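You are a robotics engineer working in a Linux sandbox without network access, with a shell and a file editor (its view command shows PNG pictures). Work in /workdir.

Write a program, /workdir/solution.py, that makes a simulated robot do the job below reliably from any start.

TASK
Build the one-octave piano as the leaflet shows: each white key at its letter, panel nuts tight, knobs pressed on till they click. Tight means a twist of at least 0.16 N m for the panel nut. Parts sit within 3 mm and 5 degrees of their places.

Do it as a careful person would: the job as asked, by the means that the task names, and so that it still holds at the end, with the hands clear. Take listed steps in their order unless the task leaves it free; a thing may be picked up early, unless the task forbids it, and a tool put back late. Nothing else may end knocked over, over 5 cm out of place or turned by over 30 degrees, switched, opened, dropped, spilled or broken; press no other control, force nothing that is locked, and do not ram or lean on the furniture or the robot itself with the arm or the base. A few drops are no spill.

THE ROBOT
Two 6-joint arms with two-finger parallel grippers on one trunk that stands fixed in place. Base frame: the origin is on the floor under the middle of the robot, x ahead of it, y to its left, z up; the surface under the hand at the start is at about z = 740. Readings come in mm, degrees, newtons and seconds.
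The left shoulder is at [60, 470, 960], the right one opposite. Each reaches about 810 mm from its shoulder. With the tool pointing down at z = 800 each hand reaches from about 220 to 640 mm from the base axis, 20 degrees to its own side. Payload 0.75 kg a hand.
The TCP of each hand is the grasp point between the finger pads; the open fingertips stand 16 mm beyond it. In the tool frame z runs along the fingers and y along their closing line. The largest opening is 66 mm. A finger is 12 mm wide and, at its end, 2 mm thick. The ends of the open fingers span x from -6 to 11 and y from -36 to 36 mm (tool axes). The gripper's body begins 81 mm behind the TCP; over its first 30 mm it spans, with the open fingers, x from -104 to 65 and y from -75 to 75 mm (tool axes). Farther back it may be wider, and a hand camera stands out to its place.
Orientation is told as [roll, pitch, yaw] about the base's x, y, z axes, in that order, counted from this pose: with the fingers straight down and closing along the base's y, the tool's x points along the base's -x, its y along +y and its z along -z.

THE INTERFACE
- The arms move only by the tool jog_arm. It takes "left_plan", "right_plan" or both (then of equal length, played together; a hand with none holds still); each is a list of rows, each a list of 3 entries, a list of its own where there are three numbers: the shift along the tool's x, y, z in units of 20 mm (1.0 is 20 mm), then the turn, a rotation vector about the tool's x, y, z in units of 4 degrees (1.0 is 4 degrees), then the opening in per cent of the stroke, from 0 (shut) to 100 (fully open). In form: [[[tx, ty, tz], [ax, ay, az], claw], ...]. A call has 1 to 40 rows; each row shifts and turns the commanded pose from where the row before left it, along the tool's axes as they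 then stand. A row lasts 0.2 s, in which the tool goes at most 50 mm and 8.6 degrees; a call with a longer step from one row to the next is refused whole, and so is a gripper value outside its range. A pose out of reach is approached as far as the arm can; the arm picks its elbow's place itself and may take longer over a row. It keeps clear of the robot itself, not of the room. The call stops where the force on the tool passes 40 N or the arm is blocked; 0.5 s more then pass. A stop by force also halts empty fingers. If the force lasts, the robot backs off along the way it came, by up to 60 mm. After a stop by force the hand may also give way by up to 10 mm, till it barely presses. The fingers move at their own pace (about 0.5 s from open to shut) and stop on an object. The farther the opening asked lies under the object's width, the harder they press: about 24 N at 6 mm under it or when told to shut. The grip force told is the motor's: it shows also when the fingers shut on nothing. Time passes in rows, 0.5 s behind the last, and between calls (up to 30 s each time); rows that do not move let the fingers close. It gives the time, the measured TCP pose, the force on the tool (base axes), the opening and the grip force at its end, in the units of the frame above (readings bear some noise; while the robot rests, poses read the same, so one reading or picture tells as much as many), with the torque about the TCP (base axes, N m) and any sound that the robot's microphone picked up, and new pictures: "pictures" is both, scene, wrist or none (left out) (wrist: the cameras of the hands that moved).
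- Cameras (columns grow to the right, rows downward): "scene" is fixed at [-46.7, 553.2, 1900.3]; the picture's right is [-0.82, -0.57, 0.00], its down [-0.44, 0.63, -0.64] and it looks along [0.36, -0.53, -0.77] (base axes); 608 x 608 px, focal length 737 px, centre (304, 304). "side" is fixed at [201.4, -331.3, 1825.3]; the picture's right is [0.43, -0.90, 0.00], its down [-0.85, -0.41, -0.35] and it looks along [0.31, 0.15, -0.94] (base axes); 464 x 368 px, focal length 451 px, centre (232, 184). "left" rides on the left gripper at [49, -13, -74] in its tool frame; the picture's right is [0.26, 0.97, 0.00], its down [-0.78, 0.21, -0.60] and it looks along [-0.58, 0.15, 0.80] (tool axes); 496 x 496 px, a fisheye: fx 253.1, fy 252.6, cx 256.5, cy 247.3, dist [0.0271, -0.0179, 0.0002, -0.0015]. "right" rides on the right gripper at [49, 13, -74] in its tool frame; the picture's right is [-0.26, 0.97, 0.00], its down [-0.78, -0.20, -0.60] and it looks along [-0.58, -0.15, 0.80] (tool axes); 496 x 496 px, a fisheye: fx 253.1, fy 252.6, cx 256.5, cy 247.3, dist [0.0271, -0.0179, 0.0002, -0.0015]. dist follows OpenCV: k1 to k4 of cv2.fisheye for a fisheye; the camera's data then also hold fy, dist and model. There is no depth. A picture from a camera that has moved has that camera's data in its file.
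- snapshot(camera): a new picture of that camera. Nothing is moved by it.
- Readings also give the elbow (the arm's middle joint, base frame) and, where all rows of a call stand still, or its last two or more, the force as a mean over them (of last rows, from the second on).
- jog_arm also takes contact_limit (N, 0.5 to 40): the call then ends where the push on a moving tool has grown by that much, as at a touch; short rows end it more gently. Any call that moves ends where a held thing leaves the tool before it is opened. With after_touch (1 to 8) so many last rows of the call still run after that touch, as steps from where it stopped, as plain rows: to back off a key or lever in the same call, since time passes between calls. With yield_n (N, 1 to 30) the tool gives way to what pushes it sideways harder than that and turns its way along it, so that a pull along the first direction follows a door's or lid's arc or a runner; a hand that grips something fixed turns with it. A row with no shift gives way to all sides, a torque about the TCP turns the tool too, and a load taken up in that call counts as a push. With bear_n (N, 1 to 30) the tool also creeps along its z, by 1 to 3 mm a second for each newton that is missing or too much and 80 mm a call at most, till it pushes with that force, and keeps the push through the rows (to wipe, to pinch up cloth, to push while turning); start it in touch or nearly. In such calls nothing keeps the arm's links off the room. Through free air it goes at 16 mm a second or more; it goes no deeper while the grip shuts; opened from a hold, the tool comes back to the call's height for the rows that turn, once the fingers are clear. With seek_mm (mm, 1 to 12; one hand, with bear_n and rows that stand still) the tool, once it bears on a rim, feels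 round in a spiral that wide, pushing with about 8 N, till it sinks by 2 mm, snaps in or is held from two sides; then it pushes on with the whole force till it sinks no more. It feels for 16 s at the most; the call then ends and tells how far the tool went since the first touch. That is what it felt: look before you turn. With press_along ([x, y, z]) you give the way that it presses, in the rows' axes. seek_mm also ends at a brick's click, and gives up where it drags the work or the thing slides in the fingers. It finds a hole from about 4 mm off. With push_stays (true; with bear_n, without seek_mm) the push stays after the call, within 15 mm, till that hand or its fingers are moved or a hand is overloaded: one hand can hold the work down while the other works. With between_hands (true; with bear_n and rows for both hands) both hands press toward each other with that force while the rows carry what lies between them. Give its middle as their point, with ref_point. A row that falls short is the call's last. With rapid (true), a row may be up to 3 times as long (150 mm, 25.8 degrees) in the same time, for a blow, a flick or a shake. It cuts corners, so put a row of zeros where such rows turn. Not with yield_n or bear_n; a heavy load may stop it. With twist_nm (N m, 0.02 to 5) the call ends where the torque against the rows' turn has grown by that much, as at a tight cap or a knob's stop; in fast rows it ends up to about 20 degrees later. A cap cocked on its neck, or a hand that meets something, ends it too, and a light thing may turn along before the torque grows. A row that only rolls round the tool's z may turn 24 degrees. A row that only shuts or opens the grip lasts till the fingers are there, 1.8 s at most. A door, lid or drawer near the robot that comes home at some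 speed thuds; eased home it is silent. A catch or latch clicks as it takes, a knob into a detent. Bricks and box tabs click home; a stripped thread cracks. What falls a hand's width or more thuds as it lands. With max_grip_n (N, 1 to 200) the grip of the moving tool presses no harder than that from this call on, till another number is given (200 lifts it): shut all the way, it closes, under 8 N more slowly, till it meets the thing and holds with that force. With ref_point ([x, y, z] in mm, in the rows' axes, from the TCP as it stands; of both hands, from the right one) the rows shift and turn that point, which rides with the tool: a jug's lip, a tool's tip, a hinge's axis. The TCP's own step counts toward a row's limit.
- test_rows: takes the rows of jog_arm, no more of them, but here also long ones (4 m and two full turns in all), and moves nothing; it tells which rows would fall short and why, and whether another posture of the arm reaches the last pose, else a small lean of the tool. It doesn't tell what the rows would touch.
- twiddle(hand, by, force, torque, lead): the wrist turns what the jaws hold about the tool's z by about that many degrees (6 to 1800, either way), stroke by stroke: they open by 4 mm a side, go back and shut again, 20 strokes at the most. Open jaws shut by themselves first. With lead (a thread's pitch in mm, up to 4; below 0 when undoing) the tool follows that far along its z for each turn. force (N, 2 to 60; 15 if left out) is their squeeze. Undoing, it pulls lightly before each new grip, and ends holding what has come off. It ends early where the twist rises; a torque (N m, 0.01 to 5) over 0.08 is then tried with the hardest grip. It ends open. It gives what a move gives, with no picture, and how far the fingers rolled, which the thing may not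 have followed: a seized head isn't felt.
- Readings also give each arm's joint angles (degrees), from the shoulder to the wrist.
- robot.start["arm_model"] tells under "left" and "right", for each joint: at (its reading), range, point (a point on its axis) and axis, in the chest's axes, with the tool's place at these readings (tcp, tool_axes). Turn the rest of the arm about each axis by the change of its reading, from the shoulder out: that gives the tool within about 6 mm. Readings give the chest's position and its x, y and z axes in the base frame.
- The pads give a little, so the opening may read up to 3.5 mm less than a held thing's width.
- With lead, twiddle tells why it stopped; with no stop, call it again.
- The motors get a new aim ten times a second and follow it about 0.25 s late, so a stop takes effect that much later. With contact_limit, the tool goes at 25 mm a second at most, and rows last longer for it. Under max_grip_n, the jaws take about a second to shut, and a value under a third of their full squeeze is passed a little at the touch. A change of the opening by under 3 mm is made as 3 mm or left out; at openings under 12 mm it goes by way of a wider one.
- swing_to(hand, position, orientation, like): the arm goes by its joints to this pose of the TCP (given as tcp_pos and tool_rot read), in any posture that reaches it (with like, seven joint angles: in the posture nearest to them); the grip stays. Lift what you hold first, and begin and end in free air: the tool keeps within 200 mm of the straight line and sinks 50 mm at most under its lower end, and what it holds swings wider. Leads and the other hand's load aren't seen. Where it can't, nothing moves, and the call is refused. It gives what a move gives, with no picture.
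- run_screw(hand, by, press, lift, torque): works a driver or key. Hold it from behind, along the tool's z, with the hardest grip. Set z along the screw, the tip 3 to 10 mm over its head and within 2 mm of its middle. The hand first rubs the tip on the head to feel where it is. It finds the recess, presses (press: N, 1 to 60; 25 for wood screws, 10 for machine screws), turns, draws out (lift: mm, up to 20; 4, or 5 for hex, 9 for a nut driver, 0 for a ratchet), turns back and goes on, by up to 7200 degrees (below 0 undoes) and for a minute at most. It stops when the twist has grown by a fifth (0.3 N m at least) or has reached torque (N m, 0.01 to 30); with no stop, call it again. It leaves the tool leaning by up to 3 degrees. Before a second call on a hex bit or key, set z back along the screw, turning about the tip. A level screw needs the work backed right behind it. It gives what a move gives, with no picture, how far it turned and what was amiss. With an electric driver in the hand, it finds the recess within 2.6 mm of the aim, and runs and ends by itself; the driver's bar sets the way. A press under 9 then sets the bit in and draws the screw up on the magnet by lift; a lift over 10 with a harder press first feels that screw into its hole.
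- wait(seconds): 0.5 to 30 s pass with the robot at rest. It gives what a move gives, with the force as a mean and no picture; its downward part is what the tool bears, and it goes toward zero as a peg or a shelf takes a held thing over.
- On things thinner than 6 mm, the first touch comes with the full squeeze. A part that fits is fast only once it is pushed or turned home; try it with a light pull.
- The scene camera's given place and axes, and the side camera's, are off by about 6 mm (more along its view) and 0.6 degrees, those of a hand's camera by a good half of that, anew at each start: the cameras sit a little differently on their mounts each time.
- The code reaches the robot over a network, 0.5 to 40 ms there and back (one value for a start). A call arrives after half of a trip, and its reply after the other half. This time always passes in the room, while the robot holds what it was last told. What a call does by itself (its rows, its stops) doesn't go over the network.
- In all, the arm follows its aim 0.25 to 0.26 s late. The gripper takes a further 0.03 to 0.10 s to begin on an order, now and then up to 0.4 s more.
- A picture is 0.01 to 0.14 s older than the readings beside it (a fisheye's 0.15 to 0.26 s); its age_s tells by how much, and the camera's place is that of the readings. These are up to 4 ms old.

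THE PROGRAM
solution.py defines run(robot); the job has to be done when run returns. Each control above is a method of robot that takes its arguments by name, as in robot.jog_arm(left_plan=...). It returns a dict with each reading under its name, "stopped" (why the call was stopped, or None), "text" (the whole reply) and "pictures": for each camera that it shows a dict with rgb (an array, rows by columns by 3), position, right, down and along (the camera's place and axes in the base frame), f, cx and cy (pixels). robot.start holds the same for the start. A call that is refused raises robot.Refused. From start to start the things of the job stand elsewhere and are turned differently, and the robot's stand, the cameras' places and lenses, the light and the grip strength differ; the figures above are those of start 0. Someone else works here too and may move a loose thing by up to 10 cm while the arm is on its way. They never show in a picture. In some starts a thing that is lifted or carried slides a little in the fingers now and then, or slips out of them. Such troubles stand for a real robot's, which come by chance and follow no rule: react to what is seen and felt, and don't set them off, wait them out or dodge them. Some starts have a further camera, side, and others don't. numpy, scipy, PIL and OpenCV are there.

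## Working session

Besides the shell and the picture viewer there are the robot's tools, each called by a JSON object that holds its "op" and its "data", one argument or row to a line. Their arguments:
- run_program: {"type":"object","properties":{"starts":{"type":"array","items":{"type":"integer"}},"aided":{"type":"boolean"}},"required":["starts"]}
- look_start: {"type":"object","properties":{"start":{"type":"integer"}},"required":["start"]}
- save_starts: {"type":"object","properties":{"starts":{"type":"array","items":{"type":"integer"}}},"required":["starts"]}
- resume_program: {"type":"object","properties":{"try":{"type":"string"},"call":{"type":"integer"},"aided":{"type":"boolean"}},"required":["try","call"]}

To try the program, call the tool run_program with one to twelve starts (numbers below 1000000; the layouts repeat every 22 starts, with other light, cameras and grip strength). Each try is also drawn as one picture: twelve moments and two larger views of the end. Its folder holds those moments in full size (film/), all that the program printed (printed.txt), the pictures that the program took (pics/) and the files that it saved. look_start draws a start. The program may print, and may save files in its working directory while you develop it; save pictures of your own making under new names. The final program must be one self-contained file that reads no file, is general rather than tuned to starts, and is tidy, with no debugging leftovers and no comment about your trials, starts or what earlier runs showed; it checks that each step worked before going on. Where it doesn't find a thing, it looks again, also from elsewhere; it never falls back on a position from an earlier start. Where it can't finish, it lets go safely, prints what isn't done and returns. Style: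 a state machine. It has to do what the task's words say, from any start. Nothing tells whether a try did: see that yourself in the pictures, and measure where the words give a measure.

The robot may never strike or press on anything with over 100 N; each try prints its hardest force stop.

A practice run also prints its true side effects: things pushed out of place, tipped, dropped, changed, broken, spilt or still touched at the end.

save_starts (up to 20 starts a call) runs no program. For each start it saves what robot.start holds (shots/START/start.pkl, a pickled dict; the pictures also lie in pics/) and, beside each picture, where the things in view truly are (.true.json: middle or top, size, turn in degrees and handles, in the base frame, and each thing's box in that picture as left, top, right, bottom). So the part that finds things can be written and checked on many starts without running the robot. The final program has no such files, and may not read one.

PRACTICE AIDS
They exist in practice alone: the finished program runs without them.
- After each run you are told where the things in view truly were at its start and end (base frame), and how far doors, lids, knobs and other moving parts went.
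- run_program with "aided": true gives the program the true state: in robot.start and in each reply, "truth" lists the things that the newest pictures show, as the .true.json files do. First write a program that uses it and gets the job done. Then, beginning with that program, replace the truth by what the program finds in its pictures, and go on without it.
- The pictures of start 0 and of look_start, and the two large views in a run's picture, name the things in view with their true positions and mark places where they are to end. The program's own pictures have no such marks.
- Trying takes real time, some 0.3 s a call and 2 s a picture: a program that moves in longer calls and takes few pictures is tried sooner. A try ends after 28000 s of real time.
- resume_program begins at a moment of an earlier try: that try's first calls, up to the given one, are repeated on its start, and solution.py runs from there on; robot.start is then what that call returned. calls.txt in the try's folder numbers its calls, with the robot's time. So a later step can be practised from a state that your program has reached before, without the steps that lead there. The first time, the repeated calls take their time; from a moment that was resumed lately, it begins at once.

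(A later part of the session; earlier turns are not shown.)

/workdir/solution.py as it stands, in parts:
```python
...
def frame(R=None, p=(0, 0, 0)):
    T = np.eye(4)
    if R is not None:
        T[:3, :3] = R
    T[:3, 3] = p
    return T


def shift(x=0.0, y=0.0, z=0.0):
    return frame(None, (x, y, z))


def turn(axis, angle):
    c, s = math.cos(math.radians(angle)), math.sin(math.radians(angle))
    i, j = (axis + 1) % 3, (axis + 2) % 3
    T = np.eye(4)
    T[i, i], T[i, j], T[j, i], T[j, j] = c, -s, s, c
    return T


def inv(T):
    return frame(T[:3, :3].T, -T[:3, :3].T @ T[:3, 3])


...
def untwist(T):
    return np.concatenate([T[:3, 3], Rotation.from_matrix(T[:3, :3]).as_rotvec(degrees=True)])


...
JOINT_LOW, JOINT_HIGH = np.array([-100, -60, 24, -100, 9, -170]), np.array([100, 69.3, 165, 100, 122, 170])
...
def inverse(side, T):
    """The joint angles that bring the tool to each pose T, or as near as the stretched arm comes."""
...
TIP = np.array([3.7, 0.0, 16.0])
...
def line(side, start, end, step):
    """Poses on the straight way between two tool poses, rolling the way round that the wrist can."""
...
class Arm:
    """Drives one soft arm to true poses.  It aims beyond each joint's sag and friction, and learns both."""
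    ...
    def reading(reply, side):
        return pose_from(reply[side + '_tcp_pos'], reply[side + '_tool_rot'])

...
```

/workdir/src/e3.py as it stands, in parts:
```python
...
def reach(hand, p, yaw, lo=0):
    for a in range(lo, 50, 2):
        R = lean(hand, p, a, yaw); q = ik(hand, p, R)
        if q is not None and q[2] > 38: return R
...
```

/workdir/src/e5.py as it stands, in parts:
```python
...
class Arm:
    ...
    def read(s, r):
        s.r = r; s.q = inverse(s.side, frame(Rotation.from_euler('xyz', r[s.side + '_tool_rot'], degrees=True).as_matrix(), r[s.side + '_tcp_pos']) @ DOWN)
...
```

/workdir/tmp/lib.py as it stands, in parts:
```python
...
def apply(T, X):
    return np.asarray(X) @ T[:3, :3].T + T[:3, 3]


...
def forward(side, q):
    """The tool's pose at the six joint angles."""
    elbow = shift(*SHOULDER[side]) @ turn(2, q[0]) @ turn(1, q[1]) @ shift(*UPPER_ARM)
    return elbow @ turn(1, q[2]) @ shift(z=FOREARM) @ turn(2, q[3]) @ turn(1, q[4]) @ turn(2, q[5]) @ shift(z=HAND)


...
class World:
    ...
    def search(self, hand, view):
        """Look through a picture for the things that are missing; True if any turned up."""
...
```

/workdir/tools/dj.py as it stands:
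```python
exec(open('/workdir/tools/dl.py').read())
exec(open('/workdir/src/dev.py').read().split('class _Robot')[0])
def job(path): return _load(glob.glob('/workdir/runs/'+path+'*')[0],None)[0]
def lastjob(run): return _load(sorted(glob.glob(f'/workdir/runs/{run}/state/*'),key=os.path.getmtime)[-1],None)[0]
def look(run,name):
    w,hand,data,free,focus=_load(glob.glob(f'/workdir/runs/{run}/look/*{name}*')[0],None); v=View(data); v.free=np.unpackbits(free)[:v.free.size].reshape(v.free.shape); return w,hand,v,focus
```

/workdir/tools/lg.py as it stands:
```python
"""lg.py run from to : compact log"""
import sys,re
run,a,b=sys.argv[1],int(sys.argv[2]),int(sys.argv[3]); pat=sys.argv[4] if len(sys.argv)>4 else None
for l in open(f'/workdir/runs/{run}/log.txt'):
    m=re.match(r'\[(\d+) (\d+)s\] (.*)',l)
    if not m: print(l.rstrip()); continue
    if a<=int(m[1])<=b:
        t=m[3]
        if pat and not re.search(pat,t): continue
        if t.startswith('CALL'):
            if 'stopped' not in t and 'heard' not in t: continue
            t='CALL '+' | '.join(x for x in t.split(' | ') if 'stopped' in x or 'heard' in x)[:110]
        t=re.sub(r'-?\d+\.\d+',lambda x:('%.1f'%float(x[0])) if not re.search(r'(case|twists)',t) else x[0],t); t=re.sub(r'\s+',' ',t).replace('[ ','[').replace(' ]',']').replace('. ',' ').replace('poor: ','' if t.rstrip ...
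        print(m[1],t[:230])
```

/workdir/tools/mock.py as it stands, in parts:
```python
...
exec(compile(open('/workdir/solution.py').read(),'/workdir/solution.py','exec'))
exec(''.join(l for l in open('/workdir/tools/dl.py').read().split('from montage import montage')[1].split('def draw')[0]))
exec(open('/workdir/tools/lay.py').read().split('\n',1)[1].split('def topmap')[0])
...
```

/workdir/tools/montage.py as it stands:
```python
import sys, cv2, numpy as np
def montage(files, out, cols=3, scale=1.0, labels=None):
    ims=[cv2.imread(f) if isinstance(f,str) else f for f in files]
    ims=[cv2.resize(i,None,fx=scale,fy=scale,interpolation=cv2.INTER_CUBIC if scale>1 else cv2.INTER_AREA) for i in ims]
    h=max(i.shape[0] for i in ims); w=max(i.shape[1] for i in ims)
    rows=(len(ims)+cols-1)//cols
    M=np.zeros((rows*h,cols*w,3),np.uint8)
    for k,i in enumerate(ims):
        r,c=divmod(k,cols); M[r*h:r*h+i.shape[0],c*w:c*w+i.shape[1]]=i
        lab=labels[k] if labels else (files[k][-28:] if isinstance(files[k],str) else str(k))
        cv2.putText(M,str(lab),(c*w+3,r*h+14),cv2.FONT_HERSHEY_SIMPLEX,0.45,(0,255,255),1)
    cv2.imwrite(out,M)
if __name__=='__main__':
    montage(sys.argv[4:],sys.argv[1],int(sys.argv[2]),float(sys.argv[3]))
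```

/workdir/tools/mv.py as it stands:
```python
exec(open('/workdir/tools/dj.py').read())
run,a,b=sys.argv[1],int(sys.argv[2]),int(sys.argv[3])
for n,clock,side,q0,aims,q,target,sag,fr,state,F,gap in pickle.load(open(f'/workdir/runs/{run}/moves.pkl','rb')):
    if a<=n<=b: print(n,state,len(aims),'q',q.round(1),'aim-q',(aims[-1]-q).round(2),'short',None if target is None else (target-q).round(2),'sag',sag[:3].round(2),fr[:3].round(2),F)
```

```bash
cd /workdir; python tools/lg.py 027_start15 508 550 | cut -c1-200; python tools/mv.py 027_start15 518 535 | cut -c1-200; echo; python tools/lg.py 027_start3 385 415 | cut -c1-200; python tools/lg.py 027_start3 520 600 '^[A-Z]|look|in hand'| cut -c1-160 | head -40
```

```text
509 CHECK black key 4 
511 look 0511_116 r 0.4s jump 0.6 case 0.76/1551 black key 4 0.63/101 
511  seated [-0.2 0.2 0.5 0.0 0.0 -0.1] 0.6/101
511 PICK black key 5 left tip [0 -30 5.5] lean -30 head 90 span 12 open 24 [365 0.]
514 look 0514_117 l 0.0s jump 0.3 case 0.00/0 black key 5 0.82/97 
518  down [-0.8 -0.2 0.3]
520 SET_DOWN black key 5 
523 look 0523_118 l 0.2s jump 1.2 case 0.70/369 black key 5 0.83/84 
523  in hand [0.6 -0.0 -0.7 0.3 -0.0 -0.3] to seat [-233.2 -137.4 11.8 -0.1 0.9 -8.1]
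529 PICK black key 5 right tip [0 0 14.5] lean -0 head -90 span 11 open 23 
534 look 0534_119 r 0.8s jump 0.3 case 0.67/493 black key 5 0.00/0 -black key 5 
534 FIND black key 5 
535 look 0535_120 r 0.7s jump 0.4 case 0.69/502 
536 look 0536_121 r 0.8s jump 0.1 case 0.73/935 
537 look 0537_122 r 0.8s jump 0.7 case 0.79/1076 
540 look 0540_123 r 1.0s jump 0.3 case 0.78/1165 +black key 5 
540 PICK black key 5 right tip [0 0 14.9] lean 5 head -90 span 11 open 23 
541 look 0541_124 r 0.1s jump 0.8 case 0.66/315 black key 5 0.53/97 
545  down [-0.4 -0.3 0.0]
546  TROUBLE the fingers shut to 0.0 mm
546 RECOVER black key 5 
548 look 0548_125 r 0.1s jump 0.4 case 0.25/11 
548 PICK black key 5 right tip [0 0 14.9] lean 5 head -90 span 11 open 23 
549 look 0549_126 r 0.1s jump 0.2 case 0.66/315 black key 5 0.55/100 
518 PICK 2 q [-40.5  66.5  42.3  24.   49.9 136.9] aim-q [-0.15 -0.25 -1.21  0.32  0.08 -0.2 ] short [ 0.01 -0.08  0.11  0.11 -0.23 -0.24] sag [-0.02 -0.73 -0.75] [0.14 0.56 0.57] [-8.1, 7.5, 2.7]
520 PICK 3 q [-40.6  65.9  43.3  24.5  50.1 136.5] aim-q [ 0.03 -1.96 -0.66 -0.4   0.61  0.36] short [ 0.05 -0.64 -0.5  -0.38  0.41  0.25] sag [-0.02 -0.76 -0.71] [0.14 0.55 0.55] [9.4, -7.8, -2.4]
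521 SET_DOWN 7 q [-40.6  63.   43.2  23.2  54.  138.3] aim-q [-0.01 -2.65 -0.45  0.07 -0.22  0.25] short [ 0.01 -1.34  0.6   0.09 -0.42  0.14] sag [-0.02 -0.76 -0.71] [0.14 0.55 0.55] [-0.1, -0.8, -3.
523 SET_DOWN 19 q [-68.9  41.7  86.1  40.2  44.8  98.2] aim-q [-0.48 -0.43 -0.12  0.66 -0.95 -0.5 ] short [-0.46 -0.22  0.57  0.4  -0.99 -0.43] sag [-0.02 -0.76 -0.71] [0.14 0.55 0.55] [4.9, -4.5, -0.
524 SET_DOWN 2 q [-69.   41.7  86.2  40.3  44.8  98. ] aim-q [ 0.42 -0.17  2.5   1.87 -5.67 -2.81] short [ 0.3   0.09  2.66  1.54 -5.56 -2.63] sag [-0.02 -0.8  -0.71] [0.14 0.54 0.55] [4.2, -4.4, -0.1
525 SET_DOWN 2 q [-69.2  41.7  85.6  40.5  47.2  98.6] aim-q [ 0.43  1.31  2.35  2.52 -7.65 -4.12] short [ 0.31  1.57  2.5   2.18 -7.53 -3.95] sag [-0.02 -0.8  -0.71] [0.14 0.54 0.55] [-0.4, 6.0, -0.1
526 SET_DOWN 2 q [-70.1  42.2  83.9  40.1  49.7 100.1] aim-q [ 1.05  2.09  3.17  3.43 -9.51 -6.01] short [ 0.93  2.36  3.33  3.1  -9.4  -5.83] sag [-0.02 -0.8  -0.71] [0.14 0.54 0.55] [-0.1, 3.6, 3.8]
527 SET_DOWN 2 q [-70.3  42.6  82.8  40.1  50.9 100.2] aim-q [  1.19   2.44   3.76   3.86 -10.57  -6.39] short [  1.08   2.7    3.92   3.52 -10.46  -6.21] sag [-0.02 -0.8  -0.71] [0.14 0.54 0.55] [0.1
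529 SET_DOWN 4 q [-71.6  41.9  74.4  37.6  63.7 106.7] aim-q [  1.29  -2.16   7.01   1.64 -11.35  -5.06] short [  1.31  -0.82   8.28   1.6  -11.49  -5.13] sag [-0.02 -0.8  -0.71] [0.14 0.54 0.55] [-0.
530 PICK 1 q [-73.1  43.   64.9  37.6  75.1 111.3] aim-q [  1.5   -1.91   8.85   0.25 -11.39  -4.66] short [  1.52  -1.11   9.57   0.06 -11.41  -4.61] sag [-0.02 -0.8  -0.71] [0.14 0.54 0.55] [-1.4, 8
533 PICK 43 q [-16.7 -15.9 128.    1.   68.1 -12. ] aim-q [ 0.24 -0.69 -1.03 -0.12  0.27  0.07] short [ 0.12  0.65  0.24 -0.16  0.12  0.25] sag [-0.02 -0.8  -0.71] [0.14 0.54 0.55] [1.1, -0.3, -3.5]
534 PICK 24 q [58.1 52.9 53.1 -2.3 72.2 66.2] aim-q [ 0.03 -0.04 -1.54  0.04  0.44  0.2 ] short [-0.12  0.39 -0.74 -0.07  0.36  0.03] sag [ 0.01 -1.13 -0.4 ] [0.14 0.7  0.39] [-5.2, -7.7, 0.9]
535 FIND 7 q [63.3 41.7 61.5 -2.3 75.3 62.7] aim-q [ 0.17 -2.06 -0.01 -0.05  0.17  0.04] short [ 0.04 -0.27  0.05  0.02  0.    0.06] sag [-0.01 -1.06 -0.51] [0.13 0.73 0.44] [4.1, 7.9, -0.7]

389 PICK black key 1 right tip [0 0 14.9] lean 5 head -90 span 11 open 23 
390 look 0390_094 r 0.2s jump 0.4 case 0.63/669 black key 1 0.68/93 
394  down [-0.2 0.8 0.6]
396 FIT black key 1 
397 CALL stopped in row 11 (right hand): the held thing left the tool; the commanded pose is now the measured one
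397  TROUBLE the right arm was stopped (stopped in row 11 (right hand): the held thing left the tool; the commanded pose is now the measured one)
397 RECOVER black key 1 
399 look 0399_095 r 0.7s jump 0.7 case 0.77/488 
399 PICK black key 1 right tip [0 32 4.7] lean -20 head -90 span 12 open 24 [590 -425.]
403 look 0403_096 r 0.6s jump 1.3 case 0.60/75 black key 1 0.37/90 
403 PICK black key 1 left tip [0 8 3.] lean -0 head -90 span 12 open 24 [365 25.]
405 look 0405_097 l 0.4s jump 0.7 case 0.00/0 black key 1 0.67/97 
409  down [-0.1 0.1 0.0]
411 SET_DOWN black key 1 
412 look 0412_098 l 0.5s jump 0.5 case 0.47/52 black key 1 0.91/64 
412  in hand [0.3 -0.0 -1.1 0.1 0.7 -0.2] to seat [-144.1 -139.0 9.8 -0.8 0.0 45.1]
520 look 0520_117 r 0.7s jump 0.3 case 0.81/1188 black key 3 0.86/62 
520  in hand [-0.4 -0.0 -0.3 -0.3 -0.8 0.1] to seat [-0.2 0.2 21.0 1.8 -0.1 0.1]
524 look 0524_118 r 0.9s jump 0.1 case 0.79/1122 black key 3 0.73/62 
524  in hand [-0.4 -0.0 -0.4 -0.3 -1.1 0.1] to seat [0.8 0.1 8.7 0.3 0.0 0.2]
530 look 0530_119 r 0.9s jump 0.2 case 0.77/1081 black key 3 0.77/61 
530  in hand [-0.3 -0.0 -0.4 -0.4 -1.3 0.1] to seat [0.4 0.3 0.1 0.5 0.2 -0.2]
532 CHECK black key 3 
534 look 0534_120 r 1.0s jump 0.2 case 0.79/1523 black key 3 0.68/91 
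534 PICK black key 4 right tip [0 0 14.9] lean 5 head -90 span 11 open 23 
535 look 0535_121 r 0.8s jump 0.5 case 0.59/331 black key 4 0.00/0 -black key 4 
535 FIND black key 4 
536 look 0536_122 r 0.6s jump 0.3 case 0.61/476 
537 look 0537_123 r 0.7s jump 0.6 case 0.66/865 
538 look 0538_124 r 0.7s jump 0.4 case 0.77/1137 
539 look 0539_125 r 0.7s jump 0.4 case 0.71/981 
540 look 0540_126 r 0.9s jump 0.2 case 0.80/1465 
541 look 0541_127 r 1.1s jump 0.1 case 0.74/1041 +black key 4 
541 PICK black key 4 right tip [0 32 4.7] lean -20 head -90 span 12 open 24 [615 -425.]
542 look 0542_128 r 0.7s jump 1.0 case 0.63/83 black key 4 0.45/97 
548 SET_DOWN black key 4 
552 look 0552_129 r 0.6s jump 0.2 case 0.55/41 black key 4 0.84/88 
552  in hand [-0.9 0.0 -0.1 -0.2 -2.5 0.3] to seat [228.9 74.3 7.9 0.9 3.2 124.8]
558 PICK black key 4 right tip [0 0 14.5] lean -0 head -90 span 11 open 23 
559 look 0559_130 r 0.8s jump 0.7 case 0.58/867 black key 4 0.51/93 
565 FIT black key 4 
566 look 0566_131 r 1.0s jump 0.4 case 0.79/1327 black key 4 0.84/56 poor:black key 3 0.35/62
566  in hand [-0.7 -0.0 -0.2 -0.1 -0.4 0.1] to seat [0.3 -1.9 30.2 2.3 -2.4 0.0]
568 look 0568_132 r 0.9s jump 0.4 case 0.79/1291 black key 4 0.82/59 
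568  in hand [-0.7 -0.0 -0.3 -0.2 -0.5 0.1] to seat [0.6 2.1 22.2 1.5 -0.1 0.1]
572 look 0572_133 r 1.0s jump 0.3 case 0.78/1198 black key 4 0.60/61 
572  in hand [-0.7 -0.0 -0.3 -0.2 -0.5 0.1] to seat [-0.3 0.9 9.3 -0.0 -0.1 -0.0]
578 look 0578_134 r 0.8s jump 0.3 case 0.77/1116 black key 4 0.61/59 
578  in hand [-0.7 -0.0 -0.3 -0.2 -0.4 0.1] to seat [-0.5 1.4 0.3 0.1 0.1 -0.1]
580 CHECK black key 4 
582 look 0582_135 r 1.0s jump 0.1 case 0.78/1591 black key 4 0.71/94 
582 FIND black key 5 
585 look 0585_136 r 0.8s jump 0.6 case 0.81/610 
586 look 0586_137 r 0.9s jump 0.2 case 0.76/996 
587 look 0587_138 r 0.8s jump 0.8 case 0.66/625 
588 look 0588_139 r 0.7s jump 0.4 case 0.72/1020 
```

```bash
cd /workdir; cat > tmp/exp.py <<'E'
def run(robot):
    import pickle
    rng=np.random.default_rng(int(robot.start['left_tcp_pos'][0]*10)); out=[]
    for side in ('left','right'):
        here=Arm.reading(robot.start,side); sg=1 if side=='left' else -1
        n=0
        while n<260:
            x,y=rng.uniform(270,560),sg*rng.uniform(-150,520) if rng.random()<.5 else sg*rng.uniform(-150,150)
            T=shift(x,y,745+rng.choice([0,0,40,80]))@turn(2,rng.uniform(0,360))@turn(1,rng.choice([0,rng.uniform(-40,55),rng.uniform(-40,55)]))@turn(0,180)@shift(*-TIP)
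            q=inverse(side,T)
            if not ((q>JOINT_LOW)&(q<JOINT_HIGH)).all(): continue
            n+=1
            mid=frame(T[:3,:3],T[:3,3]+(30,sg*60,100)); poses=[here,*line(side,here,mid,150),T]
            poses=poses[::max(1,len(poses)//12)]+[mid,T]
            rows=[]
            for a,b in zip(poses,poses[1:]):
                v=untwist(inv(a)@b); rows.append([(v[:3]/20).tolist(),(v[3:]/4).tolist(),30])
            try: r=robot.test_rows(**{side+'_plan':rows}); t=r['text']
            except robot.Refused as e: t='REFUSED '+str(e)
            out.append((side,T,q,len(rows),t))
    pickle.dump(out,open('reach.pkl','wb'))
    print(out[0][-1][:300])
E
cat lib/*.py tmp/exp.py > solution.py
```

```text
(no output)
```

{"op": "run_program", "data": {
  "starts": [0,1,2],
  "aided": true
}}

```text
start 0: the program ran to its end; ended at 3 s after 520 calls; force stops 0; side effects: none; picture: runs/028_start0/film.png
truly, at the start (base frame, mm): piano case middle [590.0, -127.0, 773.0], turned -92.0 degrees; contact board middle [455.0, -93.0, 745.0], turned -88.0 degrees; white piano key middle [570.0, -360.0, 752.0], turned -91.0 degrees; white piano key middle [406.0, 41.0, 752.0], turned -84.0 degrees; white piano key middle [626.0, 177.0, 752.0], turned -120.0 degrees; white piano key middle [608.0, -298.0, 752.0], turned -82.0 degrees; white piano key middle [425.0, -395.0, 752.0], turned -93.0 degrees; white piano key middle [630.0, 254.0, 752.0], turned -90.0 degrees; white piano key middle [405.0, -296.0, 752.0], turned 77.0 degrees; wide piano key middle [585.0, 40.0, 752.0], turned -98.0 degrees; black piano key middle [621.0, 91.0, 752.0], turned -88.0 degrees; black piano key middle [476.0, 97.0, 752.0], turned -98.0 degrees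; black piano key middle [707.0, -425.0, 752.0], turned -55.0 degrees; black piano key middle [503.0, 217.0, 752.0], turned -72.0 degrees; black piano key middle [686.0, -522.0, 752.0], turned -10.0 degrees; top panel middle [366.0, -126.0, 758.0], turned -95.0 degrees
truly, at the end (base frame, mm): piano case middle [590.0, -127.0, 773.0], turned -92.0 degrees; contact board middle [455.0, -93.0, 745.0], turned -88.0 degrees; white piano key middle [570.0, -360.0, 752.0], turned -91.0 degrees; white piano key middle [406.0, 41.0, 752.0], turned -84.0 degrees; white piano key middle [626.0, 177.0, 752.0], turned -120.0 degrees; white piano key middle [608.0, -298.0, 752.0], turned -82.0 degrees; white piano key middle [425.0, -395.0, 752.0], turned -93.0 degrees; white piano key middle [630.0, 254.0, 752.0], turned -90.0 degrees; white piano key middle [405.0, -296.0, 752.0], turned 77.0 degrees; wide piano key middle [585.0, 40.0, 752.0], turned -98.0 degrees; black piano key middle [621.0, 91.0, 752.0], turned -88.0 degrees; black piano key middle [476.0, 97.0, 752.0], turned -98.0 degrees; black piano key middle [707.0, -425.0, 752.0], turned -55.0 degrees; black piano key middle [503.0, 217.0, 752.0], turned -72.0 degrees; black piano key middle [686.0, -522.0, 752.0], turned -10.0 degrees; top panel middle [366.0, -126.0, 758.0], turned -95.0 degrees
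every row is in reach

start 1: the program ran to its end; ended at 23 s after 520 calls; force stops 0; side effects: none; picture: runs/028_start1/film.png
truly, at the start (base frame, mm): piano case middle [523.0, -177.0, 773.0], turned -94.0 degrees; contact board middle [383.0, -210.0, 745.0], turned -90.0 degrees; white piano key middle [542.0, -436.0, 752.0], turned -77.0 degrees; white piano key middle [380.0, 1.0, 752.0], turned -91.0 degrees; white piano key middle [508.0, 126.0, 752.0], turned 155.0 degrees; white piano key middle [556.0, -348.0, 752.0], turned -87.0 degrees; white piano key middle [380.0, -415.0, 752.0], turned -87.0 degrees; white piano key middle [626.0, 218.0, 752.0], turned 113.0 degrees; white piano key middle [330.0, -353.0, 752.0], turned -90.0 degrees; wide piano key middle [562.0, -17.0, 752.0], turned -90.0 degrees; black piano key middle [633.0, 68.0, 752.0], turned -179.0 degrees; black piano key middle [343.0, -62.0, 752.0], turned -93.0 degrees; black piano key middle [531.0, -517.0, 752.0], turned 106.0 degrees; black piano key middle [384.0, 85.0, 752.0], turned -68.0 degrees; black piano key middle [453.0, -565.0, 752.0], turned -2.0 degrees; top panel middle [298.0, -206.0, 758.0], turned -86.0 degrees
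truly, at the end (base frame, mm): piano case middle [523.0, -177.0, 773.0], turned -94.0 degrees; contact board middle [383.0, -210.0, 745.0], turned -90.0 degrees; white piano key middle [542.0, -436.0, 752.0], turned -77.0 degrees; white piano key middle [380.0, 1.0, 752.0], turned -91.0 degrees; white piano key middle [508.0, 126.0, 752.0], turned 155.0 degrees; white piano key middle [556.0, -348.0, 752.0], turned -87.0 degrees; white piano key middle [380.0, -415.0, 752.0], turned -87.0 degrees; white piano key middle [626.0, 218.0, 752.0], turned 113.0 degrees; white piano key middle [330.0, -353.0, 752.0], turned -90.0 degrees; wide piano key middle [562.0, -17.0, 752.0], turned -90.0 degrees; black piano key middle [633.0, 68.0, 752.0], turned -179.0 degrees; black piano key middle [343.0, -62.0, 752.0], turned -93.0 degrees; black piano key middle [531.0, -517.0, 752.0], turned 106.0 degrees; black piano key middle [384.0, 85.0, 752.0], turned -68.0 degrees; black piano key middle [453.0, -565.0, 752.0], turned -2.0 degrees; top panel middle [298.0, -206.0, 758.0], turned -86.0 degrees
every row is in reach

start 2: the program ran to its end; ended at 10 s after 520 calls; force stops 0; side effects: none; picture: runs/028_start2/film.png
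truly, at the start (base frame, mm): piano case middle [572.0, -159.0, 773.0], turned -87.0 degrees; contact board middle [395.0, -126.0, 745.0], turned -93.0 degrees; white piano key middle [565.0, -371.0, 752.0], turned -87.0 degrees; white piano key middle [369.0, 26.0, 752.0], turned -95.0 degrees; white piano key middle [533.0, 146.0, 752.0], turned -79.0 degrees; white piano key middle [551.0, -320.0, 752.0], turned -97.0 degrees; white piano key middle [392.0, -362.0, 752.0], turned -88.0 degrees; white piano key middle [743.0, 247.0, 752.0], turned -30.0 degrees; white piano key middle [351.0, -293.0, 752.0], turned -102.0 degrees; wide piano key middle [514.0, 16.0, 752.0], turned -115.0 degrees; black piano key middle [674.0, 77.0, 752.0], turned -65.0 degrees; black piano key middle [381.0, 73.0, 752.0], turned -84.0 degrees; black piano key middle [589.0, -412.0, 752.0], turned -84.0 degrees; black piano key middle [409.0, 185.0, 752.0], turned -162.0 degrees; black piano key middle [674.0, -550.0, 752.0], turned -43.0 degrees; top panel middle [303.0, -132.0, 758.0], turned -92.0 degrees
truly, at the end (base frame, mm): piano case middle [572.0, -159.0, 773.0], turned -87.0 degrees; contact board middle [395.0, -126.0, 745.0], turned -93.0 degrees; white piano key middle [565.0, -371.0, 752.0], turned -87.0 degrees; white piano key middle [369.0, 26.0, 752.0], turned -95.0 degrees; white piano key middle [533.0, 146.0, 752.0], turned -79.0 degrees; white piano key middle [551.0, -320.0, 752.0], turned -97.0 degrees; white piano key middle [392.0, -362.0, 752.0], turned -88.0 degrees; white piano key middle [743.0, 247.0, 752.0], turned -30.0 degrees; white piano key middle [351.0, -293.0, 752.0], turned -102.0 degrees; wide piano key middle [514.0, 16.0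, 752.0], turned -115.0 degrees; black piano key middle [674.0, 77.0, 752.0], turned -65.0 degrees; black piano key middle [381.0, 73.0, 752.0], turned -84.0 degrees; black piano key middle [589.0, -412.0, 752.0], turned -84.0 degrees; black piano key middle [409.0, 185.0, 752.0], turned -162.0 degrees; black piano key middle [674.0, -550.0, 752.0], turned -43.0 degrees; top panel middle [303.0, -132.0, 758.0], turned -92.0 degrees
every row is in reach
```

```bash
cd /workdir; cat > tmp/x.py <<'E'
exec(open('/workdir/tools/dl.py').read())
R=[r for s in (0,1,2) for r in pickle.load(open(f'runs/028_start{s}/reach.pkl','rb'))]
print(len(R), Counter(re.sub(r'[-\d.]+','#',r[-1])[:170] for r in R).most_common(8))
bad=[r for r in R if 'every row' not in r[-1] and 'REFUSED' not in r[-1]]
print(len(bad))
for side,T,q,n,t in bad[:14]: print(side,T[:3,3].round(),'wrist',(T[:3,3]-200*T[:3,2]).round(),q.round(),n,t[:330].replace('\n','|'))
E
python tmp/x.py
```

```text
1560 [('every row is in reach', 1394), ('right hand would fall short: row #, #, # (row #: the arm would meet the other arm; short by # mm and # degrees; no clear posture reaches the last pose from here; it does ', 33), ('right hand would fall short: row #, #, #, # (row #: the arm would meet the other arm; short by # mm and # degrees; no clear posture reaches the last pose from here; it do', 13), ('right hand would fall short: row #, #, #, #, # (row #: the arm would meet the other arm; short by # mm and # degrees; no clear posture reaches the last pose from here; it', 12), ('right hand would fall short: row # (row #: the arm would meet the other arm; short by # mm and # degrees; no clear posture reaches the last pose from here; it does with t', 9), ('right hand would fall short: row #, #, #, #, #, # (row #: the arm would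 meet the other arm; short by # mm and # degrees; no clear posture reaches the last pose from here;', 9), ("right hand would fall short: row # (row #: the arm would meet the robot's body; short by # mm and # degrees; no clear posture reaches the last pose from here; it does wit", 7), ('right hand would fall short: row #, #, #, # (row #: the arm would meet the other arm; short by # mm and # degrees; another posture of the arm reaches the last pose)', 7)]
166
left [280. 252. 799.] wrist [132. 245. 933.] [ -72.   20.  145.   91.   46. -159.] 13 left hand would fall short: row 13 (row 13: the arm would meet the robot's body; short by 8.0 mm and 0.0 degrees; another posture of the arm reaches the last pose)
left [317.   3. 755.] wrist [191.   5. 911.] [-74.  48.  84.  53.  49.  69.] 14 left hand would fall short: row 14 (row 14: the arm would meet the robot's body; short by 66.0 mm and 0.0 degrees; no clear posture reaches the last pose from here; it does with the tool turned by [-16.0, 21.0, -14.0] degrees about the base axes)
left [534. 104. 801.] wrist [ 534.  104. 1001.] [-38.  67.  27.   0.  86.   1.] 11 left hand would fall short: row 10 (row 10: the arm is stretched; short by 8.0 mm and 0.0 degrees; another posture of the arm reaches the last pose)
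left [285.  48. 837.] wrist [ 234.  127. 1014.] [-63.  21. 111.   9.  19. 166.] 15 left hand would fall short: row 15 (row 15: joint 6 at its end (1 is at the shoulder); short by 102.0 mm and 1.0 degrees; another posture of the arm reaches the last pose)
left [513.  82. 841.] wrist [ 513.   82. 1041.] [-41.  64.  25.   0.  91. -10.] 9 left hand would fall short: row 6, 8 (row 6: the arm is stretched; short by 16.0 mm and 2.0 degrees; another posture of the arm reaches the last pose)
right [270.  51. 841.] wrist [ 293.    7. 1035.] [ 64.  43.  67.  13.  62. -59.] 14 right hand would fall short: row 12, 13, 14 (row 12: the arm would meet the other arm; short by 7.0 mm and 4.0 degrees; no clear posture reaches the last pose from here; it does with the tool turned by [7.0, -13.0, -4.0] degrees about the base axes)
right [310.   7. 757.] wrist [233.  73. 929.] [ 72.  62.  50. -28.  81. -59.] 17 right hand would fall short: row 13, 14, 15, 16, 17 (row 13: the arm would meet the other arm; short by 8.0 mm and 5.0 degrees; another posture of the arm reaches the last pose)
right [277.  31. 761.] wrist [277.  31. 961.] [67. 53. 63.  0. 64. 49.] 7 right hand would fall short: row 5, 6, 7 (row 5: the arm would meet the other arm; short by 114.0 mm and 0.0 degrees; another posture of the arm reaches the last pose)
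right [281. 111. 758.] wrist [234.  53. 944.] [  72.   56.   60.  -11.   44. -152.] 14 right hand would fall short: row 11, 13, 14 (row 11: the arm would meet the other arm; short by 23.0 mm and 16.0 degrees; no clear posture reaches the last pose from here; it does with the tool turned by [9.0, 11.0, 6.0] degrees about the base axes)
right [285.  12. 841.] wrist [ 285.   12. 1041.] [65. 43. 66.  0. 71. 76.] 6 right hand would fall short: row 3, 4, 5, 6 (row 3: the arm would meet the other arm; short by 10.0 mm and 1.0 degrees; no clear posture reaches the last pose from here; it does with the tool turned by [3.0, 15.0, 0.0] degrees about the base axes)
right [270.  34. 761.] wrist [270.  34. 961.] [  67.   53.   63.   -0.   64. -143.] 16 right hand would fall short: row 14, 16 (row 14: the arm would meet the other arm; short by 3.0 mm and 2.0 degrees; another posture of the arm reaches the last pose)
right [ 271. -187.  755.] wrist [181. -95. 908.] [ 72.  38. 109. -40.  61. -33.] 16 right hand would fall short: row 16 (row 16: the arm would meet the robot's body; short by 78.0 mm and 0.0 degrees; no clear posture reaches the last pose from here; it does with the tool turned by [-16.0, 17.0, -19.0] degrees about the base axes)
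right [295.  94. 801.] wrist [220.  21. 971.] [ 72.  46.  74. -26.  34.  46.] 14 right hand would fall short: row 12, 13, 14 (row 12: the arm would meet the other arm; short by 122.0 mm and 0.0 degrees; another posture of the arm reaches the last pose)
right [ 306. -262.  801.] wrist [ 306. -262. 1001.] [  40.   15.  126.   -0.   39. -167.] 16 right hand would fall short: row 14, 15 (row 14: joint 6 at its end (1 is at the shoulder); short by 3.0 mm and 3.0 degrees; another posture of the arm reaches the last pose)
```

```bash
cd /workdir; cat > tmp/x.py <<'E'
exec(open('/workdir/tools/dl.py').read())
R=[r for s in (0,1,2) for r in pickle.load(open(f'runs/028_start{s}/reach.pkl','rb'))]
print(Counter(m[1][:30] for r in R if (m:=re.search(r'\(row \d+: ([^;]*)',r[-1]))))
rows=[]
for side,T,q,n,t in R:
    if 'other arm' in t or 'REFUSED' in t: continue
    body='body' in t
    sg=np.array([1,1 if side=='left' else -1,1])
    w=(T[:3,3]-200*T[:3,2])*sg
    B=apply(T,list(itertools.product((-104,65),(-75,75),(-81,-111))))*sg
    rows.append((body,*w,B[:,0].min(),(T[:3,3]*sg)[0],side=='left',float(re.search(r'short by ([\d.]+)',t)[1]) if body else 0))
A=np.array(rows); print(A[A[:,0]>0].round())
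ok=A[(A[:,0]==0)&(A[:,1]<235)]; print(ok[np.argsort(ok[:,2])][:,1:6].round())
E
python tmp/x.py | awk '{printf "%s%s",$0,(NR%2?"   ":"\n")}' | cut -c1-170
```

```text
Counter({'the arm would meet the other a': 128, "the arm would meet the robot's": 18, 'the arm is stretched': 8, 'joint 6 at its end (1 is at th': 5, 'joint 5 at its end 
 [  1. 191.   5. 911. 166. 317.   1.  66.]    [  1. 181.  95. 908. 112. 271.   0.  78.]
 [  1. 193. -50. 935. 134. 285.   1.  38.]    [  1. 230. -35. 947. 129. 272.   1.   5.]
 [  1. 172. 221. 907. 133. 276.   1.  18.]    [  1. 149. 159. 916. 100. 264.   0.  76.]
 [  1. 191. -18. 899. 138. 270.   0.  27.]    [  1. 218.  60. 937. 127. 282.   0.  31.]
 [  1. 220. 128. 954. 136. 267.   0.   8.]    [  1. 199.  16. 959. 143. 309.   0.  20.]
 [  1. 167. -53. 950. 107. 275.   1.  28.]    [  1. 195.  12. 937. 111. 272.   1.  39.]
 [  1. 238.  87. 947. 159. 304.   1.  12.]    [  1. 196.  61. 958. 117. 267.   0.  20.]
 [  1. 223.  55. 936. 153. 311.   0.  32.]    [  1. 219. 192. 950. 119. 271.   0.  16.]
 [  1. 225.  -2. 937. 133. 285.   0.  22.]]   [[ 156.  -88.  900.  159.  295.]
 [ 187.  -83.  917.  161.  301.]    [ 176.  -75.  948.  155.  297.]
 [ 219.  -68.  951.  221.  349.]    [ 204.  -65.  994.  155.  321.]
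 [ 191.  -62.  905.  192.  326.]    [ 195.  -46.  948.  160.  304.]
 [ 177.  -35.  928.  140.  276.]    [ 186.  -30.  984.  166.  310.]
 [ 179.   -7.  888.  177.  322.]    [ 193.   -2.  915.  176.  314.]
 [ 216.   20.  950.  187.  330.]    [ 162.   24.  913.  145.  284.]
 [ 177.   25.  986.  140.  283.]    [ 226.   25.  962.  159.  325.]
 [ 213.   26.  975.  124.  278.]    [ 216.   40.  939.  214.  354.]
 [ 182.   43.  933.  165.  283.]    [ 173.   49.  906.  153.  297.]
 [ 229.   50.  943.  163.  292.]    [ 151.   51.  918.  156.  301.]
 [ 208.   59.  933.  182.  307.]    [ 193.   59.  903.  167.  311.]
 [ 215.   65.  988.  128.  278.]    [ 224.   77.  948.  221.  356.]
 [ 201.   87.  975.  167.  295.]    [ 216.   91.  925.  162.  298.]
 [ 213.   91. 1023.  188.  295.]    [ 225.   91.  991.  119.  267.]
 [ 212.  104.  947.  179.  322.]    [ 185.  108.  938.  186.  325.]
 [ 216.  122. 1008.  148.  312.]    [ 204.  125.  975.  133.  292.]
 [ 234.  127. 1014.  144.  285.]    [ 231.  128.  995.  139.  273.]
 [ 189.  130.  969.  210.  339.]    [ 166.  140.  994.   98.  262.]
 [ 232.  144. 1004.  148.  271.]    [ 181.  161.  972.  147.  278.]
 [ 228.  184.  961.  168.  334.]    [ 215.  211.  918.  172.  312.]
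 [ 205.  226.  940.  158.  287.]    [ 215.  235.  937.  159.  284.]
 [ 196.  262.  983.  122.  272.]    [ 207.  414. 1002.  141.  307.]
 [ 231.  451. 1007.  194.  331.]]   
```

```bash
cd /workdir; cat > tmp/x.py <<'E'
exec(open('/workdir/tools/dl.py').read())
for side,q in (('left',[-69,41.7,86.2,40.3,44.8,98.]),('left',[-70.3,42.6,82.8,40.1,50.9,100.2]),('right',[17.1,34.3,98.9,-5.5,20.8,27.6])):
    T=forward(side,np.array(q)); print(T[:3,3].round(),(T[:3,3]-200*T[:3,2]).round(),T[:3,0].round(2))
R=[r for s in (0,1,2) for r in pickle.load(open(f'runs/028_start{s}/reach.pkl','rb')) if 'other arm' not in r[-1] and 'REFUSED' not in r[-1]]
bad=np.array(['body' in r[-1] for r in R]); Ts=np.array([r[1] for r in R]); sg=np.array([1 if r[0]=='left' else -1 for r in R])
best=[]
for p in itertools.product(range(-200,201,20),range(-120,121,30),range(-260,1,20)):
    X=(Ts[:,:3,:3]@np.array(p,float)+Ts[:,:3,3])
    x=X[:,0]+np.maximum(np.abs(X[:,1])-170,0)**2/150
    th=np.sort(x[bad])[-2]; best.append(((x[~bad]<th).sum(),p,th.round()))
print(sorted(best)[:6])
for r in R:
    if 'joint' in r[-1]: print(r[2].round(),r[-1][:110])
E
python tmp/x.py
```

```text
[334.  11. 788.] [232.  21. 960.] [ 0.83 -0.23  0.5 ]
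[331.   9. 797.] [226.   7. 967.] [ 0.82 -0.27  0.51]
[ 564. -322.  790.] [ 478. -342.  969.] [-0.9   0.12 -0.42]
[(np.int64(10), (-60, -30, -220), np.float64(181.0)), (np.int64(11), (-60, -30, -200), np.float64(189.0)), (np.int64(11), (-40, -30, -160), np.float64(211.0)), (np.int64(12), (-60, -30, -240), np.float64(173.0)), (np.int64(13), (-40, -30, -140), np.float64(220.0)), (np.int64(15), (-60, -30, -260), np.float64(168.0))]
[-63.  21. 111.   9.  19. 166.] left hand would fall short: row 15 (row 15: joint 6 at its end (1 is at the shoulder); short by 102.0 mm and 1
[  40.   15.  126.   -0.   39. -167.] right hand would fall short: row 14, 15 (row 14: joint 6 at its end (1 is at the shoulder); short by 3.0 mm an
[-15.  27. 116.  -0.  37. 167.] left hand would fall short: row 13 (row 13: joint 6 at its end (1 is at the shoulder); short by 4.0 mm and 1.0
[  0.  53.  53.  -7. 107. 168.] right hand would fall short: row 13 (row 13: joint 5 at its end (1 is at the shoulder); short by 29.0 mm and 0
[   1.   56.   49.   28.   97. -129.] right hand would fall short: row 13, 15, 16 (row 13: joint 5 at its end (1 is at the shoulder); short by 4.0 m
[  -0.   67.   43.   19.  103. -150.] right hand would fall short: row 17 (row 17: joint 2 at its end (1 is at the shoulder); short by 41.0 mm and 0
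[-34.  66.  30.  -0.  84. 167.] left hand would fall short: row 15 (row 15: joint 6 at its end (1 is at the shoulder); short by 7.0 mm and 0.0
[ -8.  67.  40. -24. 113. 148.] left hand would fall short: row 16, 18, 19 (row 16: joint 5 at its end (1 is at the shoulder); short by 17.0 m
[ -3.  58.  41.  14. 103.  32.] right hand would fall short: row 9, 10, 11, 12 (row 9: joint 5 at its end (1 is at the shoulder); short by 41.
[  -4.   56.   53.    8.  115. -169.] right hand would fall short: row 11, 13, 14 (row 11: joint 5 at its end (1 is at the shoulder); short by 28.0 
[ 14.  65.  42.  -4.  95. -11.] right hand would fall short: row 7, 9 (row 7: joint 2 at its end (1 is at the shoulder); short by 5.0 mm and 0
[  55.   16.  116.   -4.   33. -169.] right hand would fall short: row 14, 15, 16 (row 14: joint 6 at its end (1 is at the shoulder); short by 95.0 
```

```bash
cd /workdir; python tools/lg.py 027_start12 575 700 '^[A-Z]|look|in hand|seated|sockets' | cut -c1-175
```

```text
575 look 0575_128 r 0.9s jump 0.5 case 0.79/1336 black key 4 0.86/57 
575  in hand [0.7 -0.0 -0.1 -0.2 0.1 0.1] to seat [-1.0 1.8 32.7 -3.5 0.3 -0.1]
577 look 0577_129 r 0.9s jump 0.2 case 0.77/1265 black key 4 0.85/59 
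577  in hand [0.7 -0.0 -0.2 -0.3 0.4 0.1] to seat [1.3 0.2 22.0 -1.8 0.3 -0.2]
581 look 0581_130 r 0.8s jump 0.0 case 0.73/1161 black key 4 0.81/57 
581  in hand [0.7 -0.0 -0.3 -0.4 0.4 0.2] to seat [0.8 -0.2 11.7 -0.2 -0.1 0.2]
581  sockets [0.7 -0.2 11.6 0.9 -0.2 11.8]
582 look 0582_131 r 0.9s jump 0.2 case 0.76/1305 black key 4 0.82/59 
582  in hand [0.7 -0.0 -0.3 -0.4 0.3 0.2] to seat [-1.2 1.6 28.2 -2.4 0.5 -0.]
584 look 0584_132 r 0.8s jump 0.2 case 0.75/1258 black key 4 0.80/57 
584  in hand [0.7 -0.0 -0.4 -0.5 0.3 0.2] to seat [-0.3 0.4 22.0 -1.4 0.4 0.1]
588 look 0588_133 r 0.8s jump 0.1 case 0.73/1127 black key 4 0.63/57 
588  in hand [0.6 -0.0 -0.3 -0.5 0.3 0.2] to seat [-0.2 1.3 7.4 0.3 -0.0 -0.0]
588  sockets [-0.2 1.3 7.7 -0.2 1.3 7.4]
594 look 0594_134 r 0.8s jump 0.2 case 0.73/1093 black key 4 0.63/58 
594  in hand [0.6 -0.0 -0.3 -0.5 0.3 0.2] to seat [0.2 0.3 0.9 0.0 -0.1 0.1]
594  sockets [0.2 0.3 0.9 0.2 0.3 0.9]
596 CHECK black key 4 
598 look 0598_135 r 1.4s jump 0.6 case 0.75/1653 black key 4 0.64/104 +black key 5 
598  seated [-0.6 -1.4 2.3 -1.8 1.9 -0.0] 0.6/104
598 PICK black key 4 right tip [0 0 15.4] lean -10 head -90 span 11 open 23 
599 look 0599_136 r 0.3s jump 0.4 case 0.75/1610 black key 4 0.64/100 poor:black key 5 0.32/32
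605 FIT black key 4 
606 look 0606_137 r 0.4s jump 0.4 case 0.78/1327 black key 4 0.59/65 poor:black key 5 0.25/35
606  in hand [-0.9 0 0.9 0.1 -0.5 0.] to seat [-0.5 1.2 30.9 -2.6 0.4 -0.0]
608 look 0608_138 r 0.6s jump 0.3 case 0.76/1277 black key 4 0.72/59 
608  in hand [-1.3 -0.1 1.5 0.4 -0.9 0.0] to seat [0.0 0.6 20.3 -0.6 -0.3 0.0]
612 look 0612_139 r 0.4s jump 0.3 case 0.76/1179 black key 4 0.69/59 
612  in hand [-1.3 -0.1 1.7 0.5 -1.2 0.1] to seat [0.3 -0.1 8.9 0.2 -0.1 0.3]
612  sockets [0.1 -0.1 9 0.4 -0.1 8.8]
618 look 0618_140 r 0.4s jump 0.2 case 0.75/1120 black key 4 0.59/58 
618  in hand [-1.3 -0.1 1.7 0.4 -1.3 0.1] to seat [0.1 -0.0 1.2 0.3 0.1 0.1]
618  sockets [-0.0 -0.0 1.4 0.1 -0.0 1.1]
620 CHECK black key 4 
622 look 0622_141 r 0.9s jump 0.4 case 0.75/1643 black key 4 0.71/109 
622  seated [-1.0 -1.5 2.5 -2.2 3.2 -0.2] 0.7/109
622 PICK black key 4 right tip [0 0 15.4] lean -10 head -90 span 11 open 23 
625 look 0625_142 r 0.4s jump 0.3 case 0.75/1606 black key 4 0.62/99 poor:black key 5 0.29/31
631 FIT black key 4 
632 look 0632_143 r 0.4s jump 0.3 case 0.78/1310 black key 4 0.74/61 poor:black key 5 0.30/44
632  in hand [-0.8 0 0.6 0.0 -0.9 0.2] to seat [-2.3 1.6 29.8 -1.9 0.7 -0.2]
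634 look 0634_144 r 0.3s jump 0.2 case 0.76/1248 black key 4 0.75/57 
634  in hand [-1.0 -0.0 0.9 0.1 -1.1 0.2] to seat [0.2 -1.4 20.5 -1.2 -0.2 0.1]
638 look 0638_145 r 0.4s jump 0.2 case 0.76/1179 black key 4 0.75/57 
638  in hand [-1.1 -0.0 1.1 0.0 -1.3 0.2] to seat [0.6 -0.0 8.5 0.1 0.1 0.3]
638  sockets [0.4 -0.0 8.5 0.7 -0.0 8.4]
644 look 0644_146 r 0.3s jump 0.2 case 0.75/1096 black key 4 0.65/59 
644  in hand [-0.9 -0.0 1.1 -0.0 -1.4 0.2] to seat [0.2 -0.1 1.3 0.1 -0.0 -0.2]
644  sockets [0.4 -0.1 1.4 0.2 -0.1 1.3]
646 CHECK black key 4 
648 look 0648_147 r 0.7s jump 0.4 case 0.76/1614 black key 4 0.70/114 poor:black key 5 0.31/39
648  seated [-1.9 -1.5 2.6 -2.2 5.8 -0.2] 0.7/114
648 PICK black key 4 right tip [0 0 15.4] lean -10 head -90 span 11 open 23 
649 look 0649_148 r 0.3s jump 0.5 case 0.75/1572 black key 4 0.63/96 poor:black key 5 0.04/28
659 FIT black key 4 
660 look 0660_149 r 0.4s jump 0.3 case 0.76/1347 black key 4 0.57/62 
660  in hand [-0.8 0 2.1 0.0 -1.1 0.2] to seat [-0.2 2.7 31.1 -2.2 0.4 -0.3]
662 look 0662_150 r 0.3s jump 0.2 case 0.75/1260 black key 4 0.59/62 
662  in hand [-1 -0.0 2.4 0.1 -1.4 0.3] to seat [1.2 -0.1 21.0 -1.4 0.2 0.2]
666 look 0666_151 r 0.3s jump 0.4 case 0.75/1221 black key 4 0.60/59 
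666  in hand [-1.0 -0.1 2.6 0.2 -1.4 0.3] to seat [0.7 -0.3 12.4 -0.1 -0.2 0.2]
666  sockets [0.5 -0.3 12.3 0.7 -0.3 12.4]
667 look 0667_152 r 0.3s jump 0.4 case 0.76/1319 black key 4 0.74/60 poor:black key 5 0.30/36
667  in hand [-1.0 -0.1 2.7 0.3 -1.4 0.3] to seat [-0.2 0.8 29.2 -2.7 0.4 0.0]
669 look 0669_153 r 0.3s jump 0.4 case 0.75/1255 black key 4 0.69/60 poor:black key 5 0.33/35
669  in hand [-1.0 -0.1 2.7 0.4 -1.3 0.3] to seat [-0.6 0.4 21.4 -1.6 0.3 0.0]
673 look 0673_154 r 0.3s jump 0.3 case 0.74/1208 black key 4 0.54/57 poor:black key 5 0.32/36
673  in hand [-1.1 -0.1 2.7 0.4 -1.3 0.3] to seat [-0.4 0.1 8.3 0 0.1 -0.1]
673  sockets [-0.4 0.1 8.3 -0.5 0.1 8.3]
679 look 0679_155 r 0.3s jump 0.4 case 0.72/1132 black key 4 0.53/58 
679  in hand [-0.9 -0.1 2.7 0.4 -1.1 0.3] to seat [0.1 -0.2 0.9 -0.3 -0.1 0.0]
679  sockets [0.1 -0.2 0.7 0.1 -0.2 0.9]
681 CHECK black key 4 
683 look 0683_156 r 0.7s jump 0.5 case 0.72/1621 black key 4 0.53/93 
683  seated [-1.2 -1.4 2.3 -1.6 -0.7 -0.6] 0.5/93
683 PICK black key 4 right tip [0 0 15.4] lean -10 head -90 span 11 open 23 
684 look 0684_157 r 0.3s jump 0.3 case 0.72/1656 black key 4 0.53/92 poor:black key 5 0.20/43
690 FIT black key 4 
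691 look 0691_158 r 1.2s jump 0.5 case 0.77/1321 black key 4 0.71/65 -black key 5 
691  in hand [-0.3 0.1 -0.5 -0.1 -0.7 0.1] to seat [-0.6 1.0 31.2 -2.5 0.9 -0.1]
693 look 0693_159 r 0.8s jump 0.3 case 0.74/1258 black key 4 0.70/60 
693  in hand [-0.4 0.1 -0.4 -0.2 -0.9 0.1] to seat [0.1 -0.8 20.6 -1.2 0.3 -0.1]
697 look 0697_160 r 0.8s jump 0.1 case 0.73/1154 black key 4 0.70/59 
697  in hand [-0.6 0.1 -0.1 -0.3 -1.0 0.2] to seat [0.1 -0.2 8 -0.1 0.1 0.1]
697  sockets [0.1 -0.2 8.0 0.1 -0.2 8.0]
```

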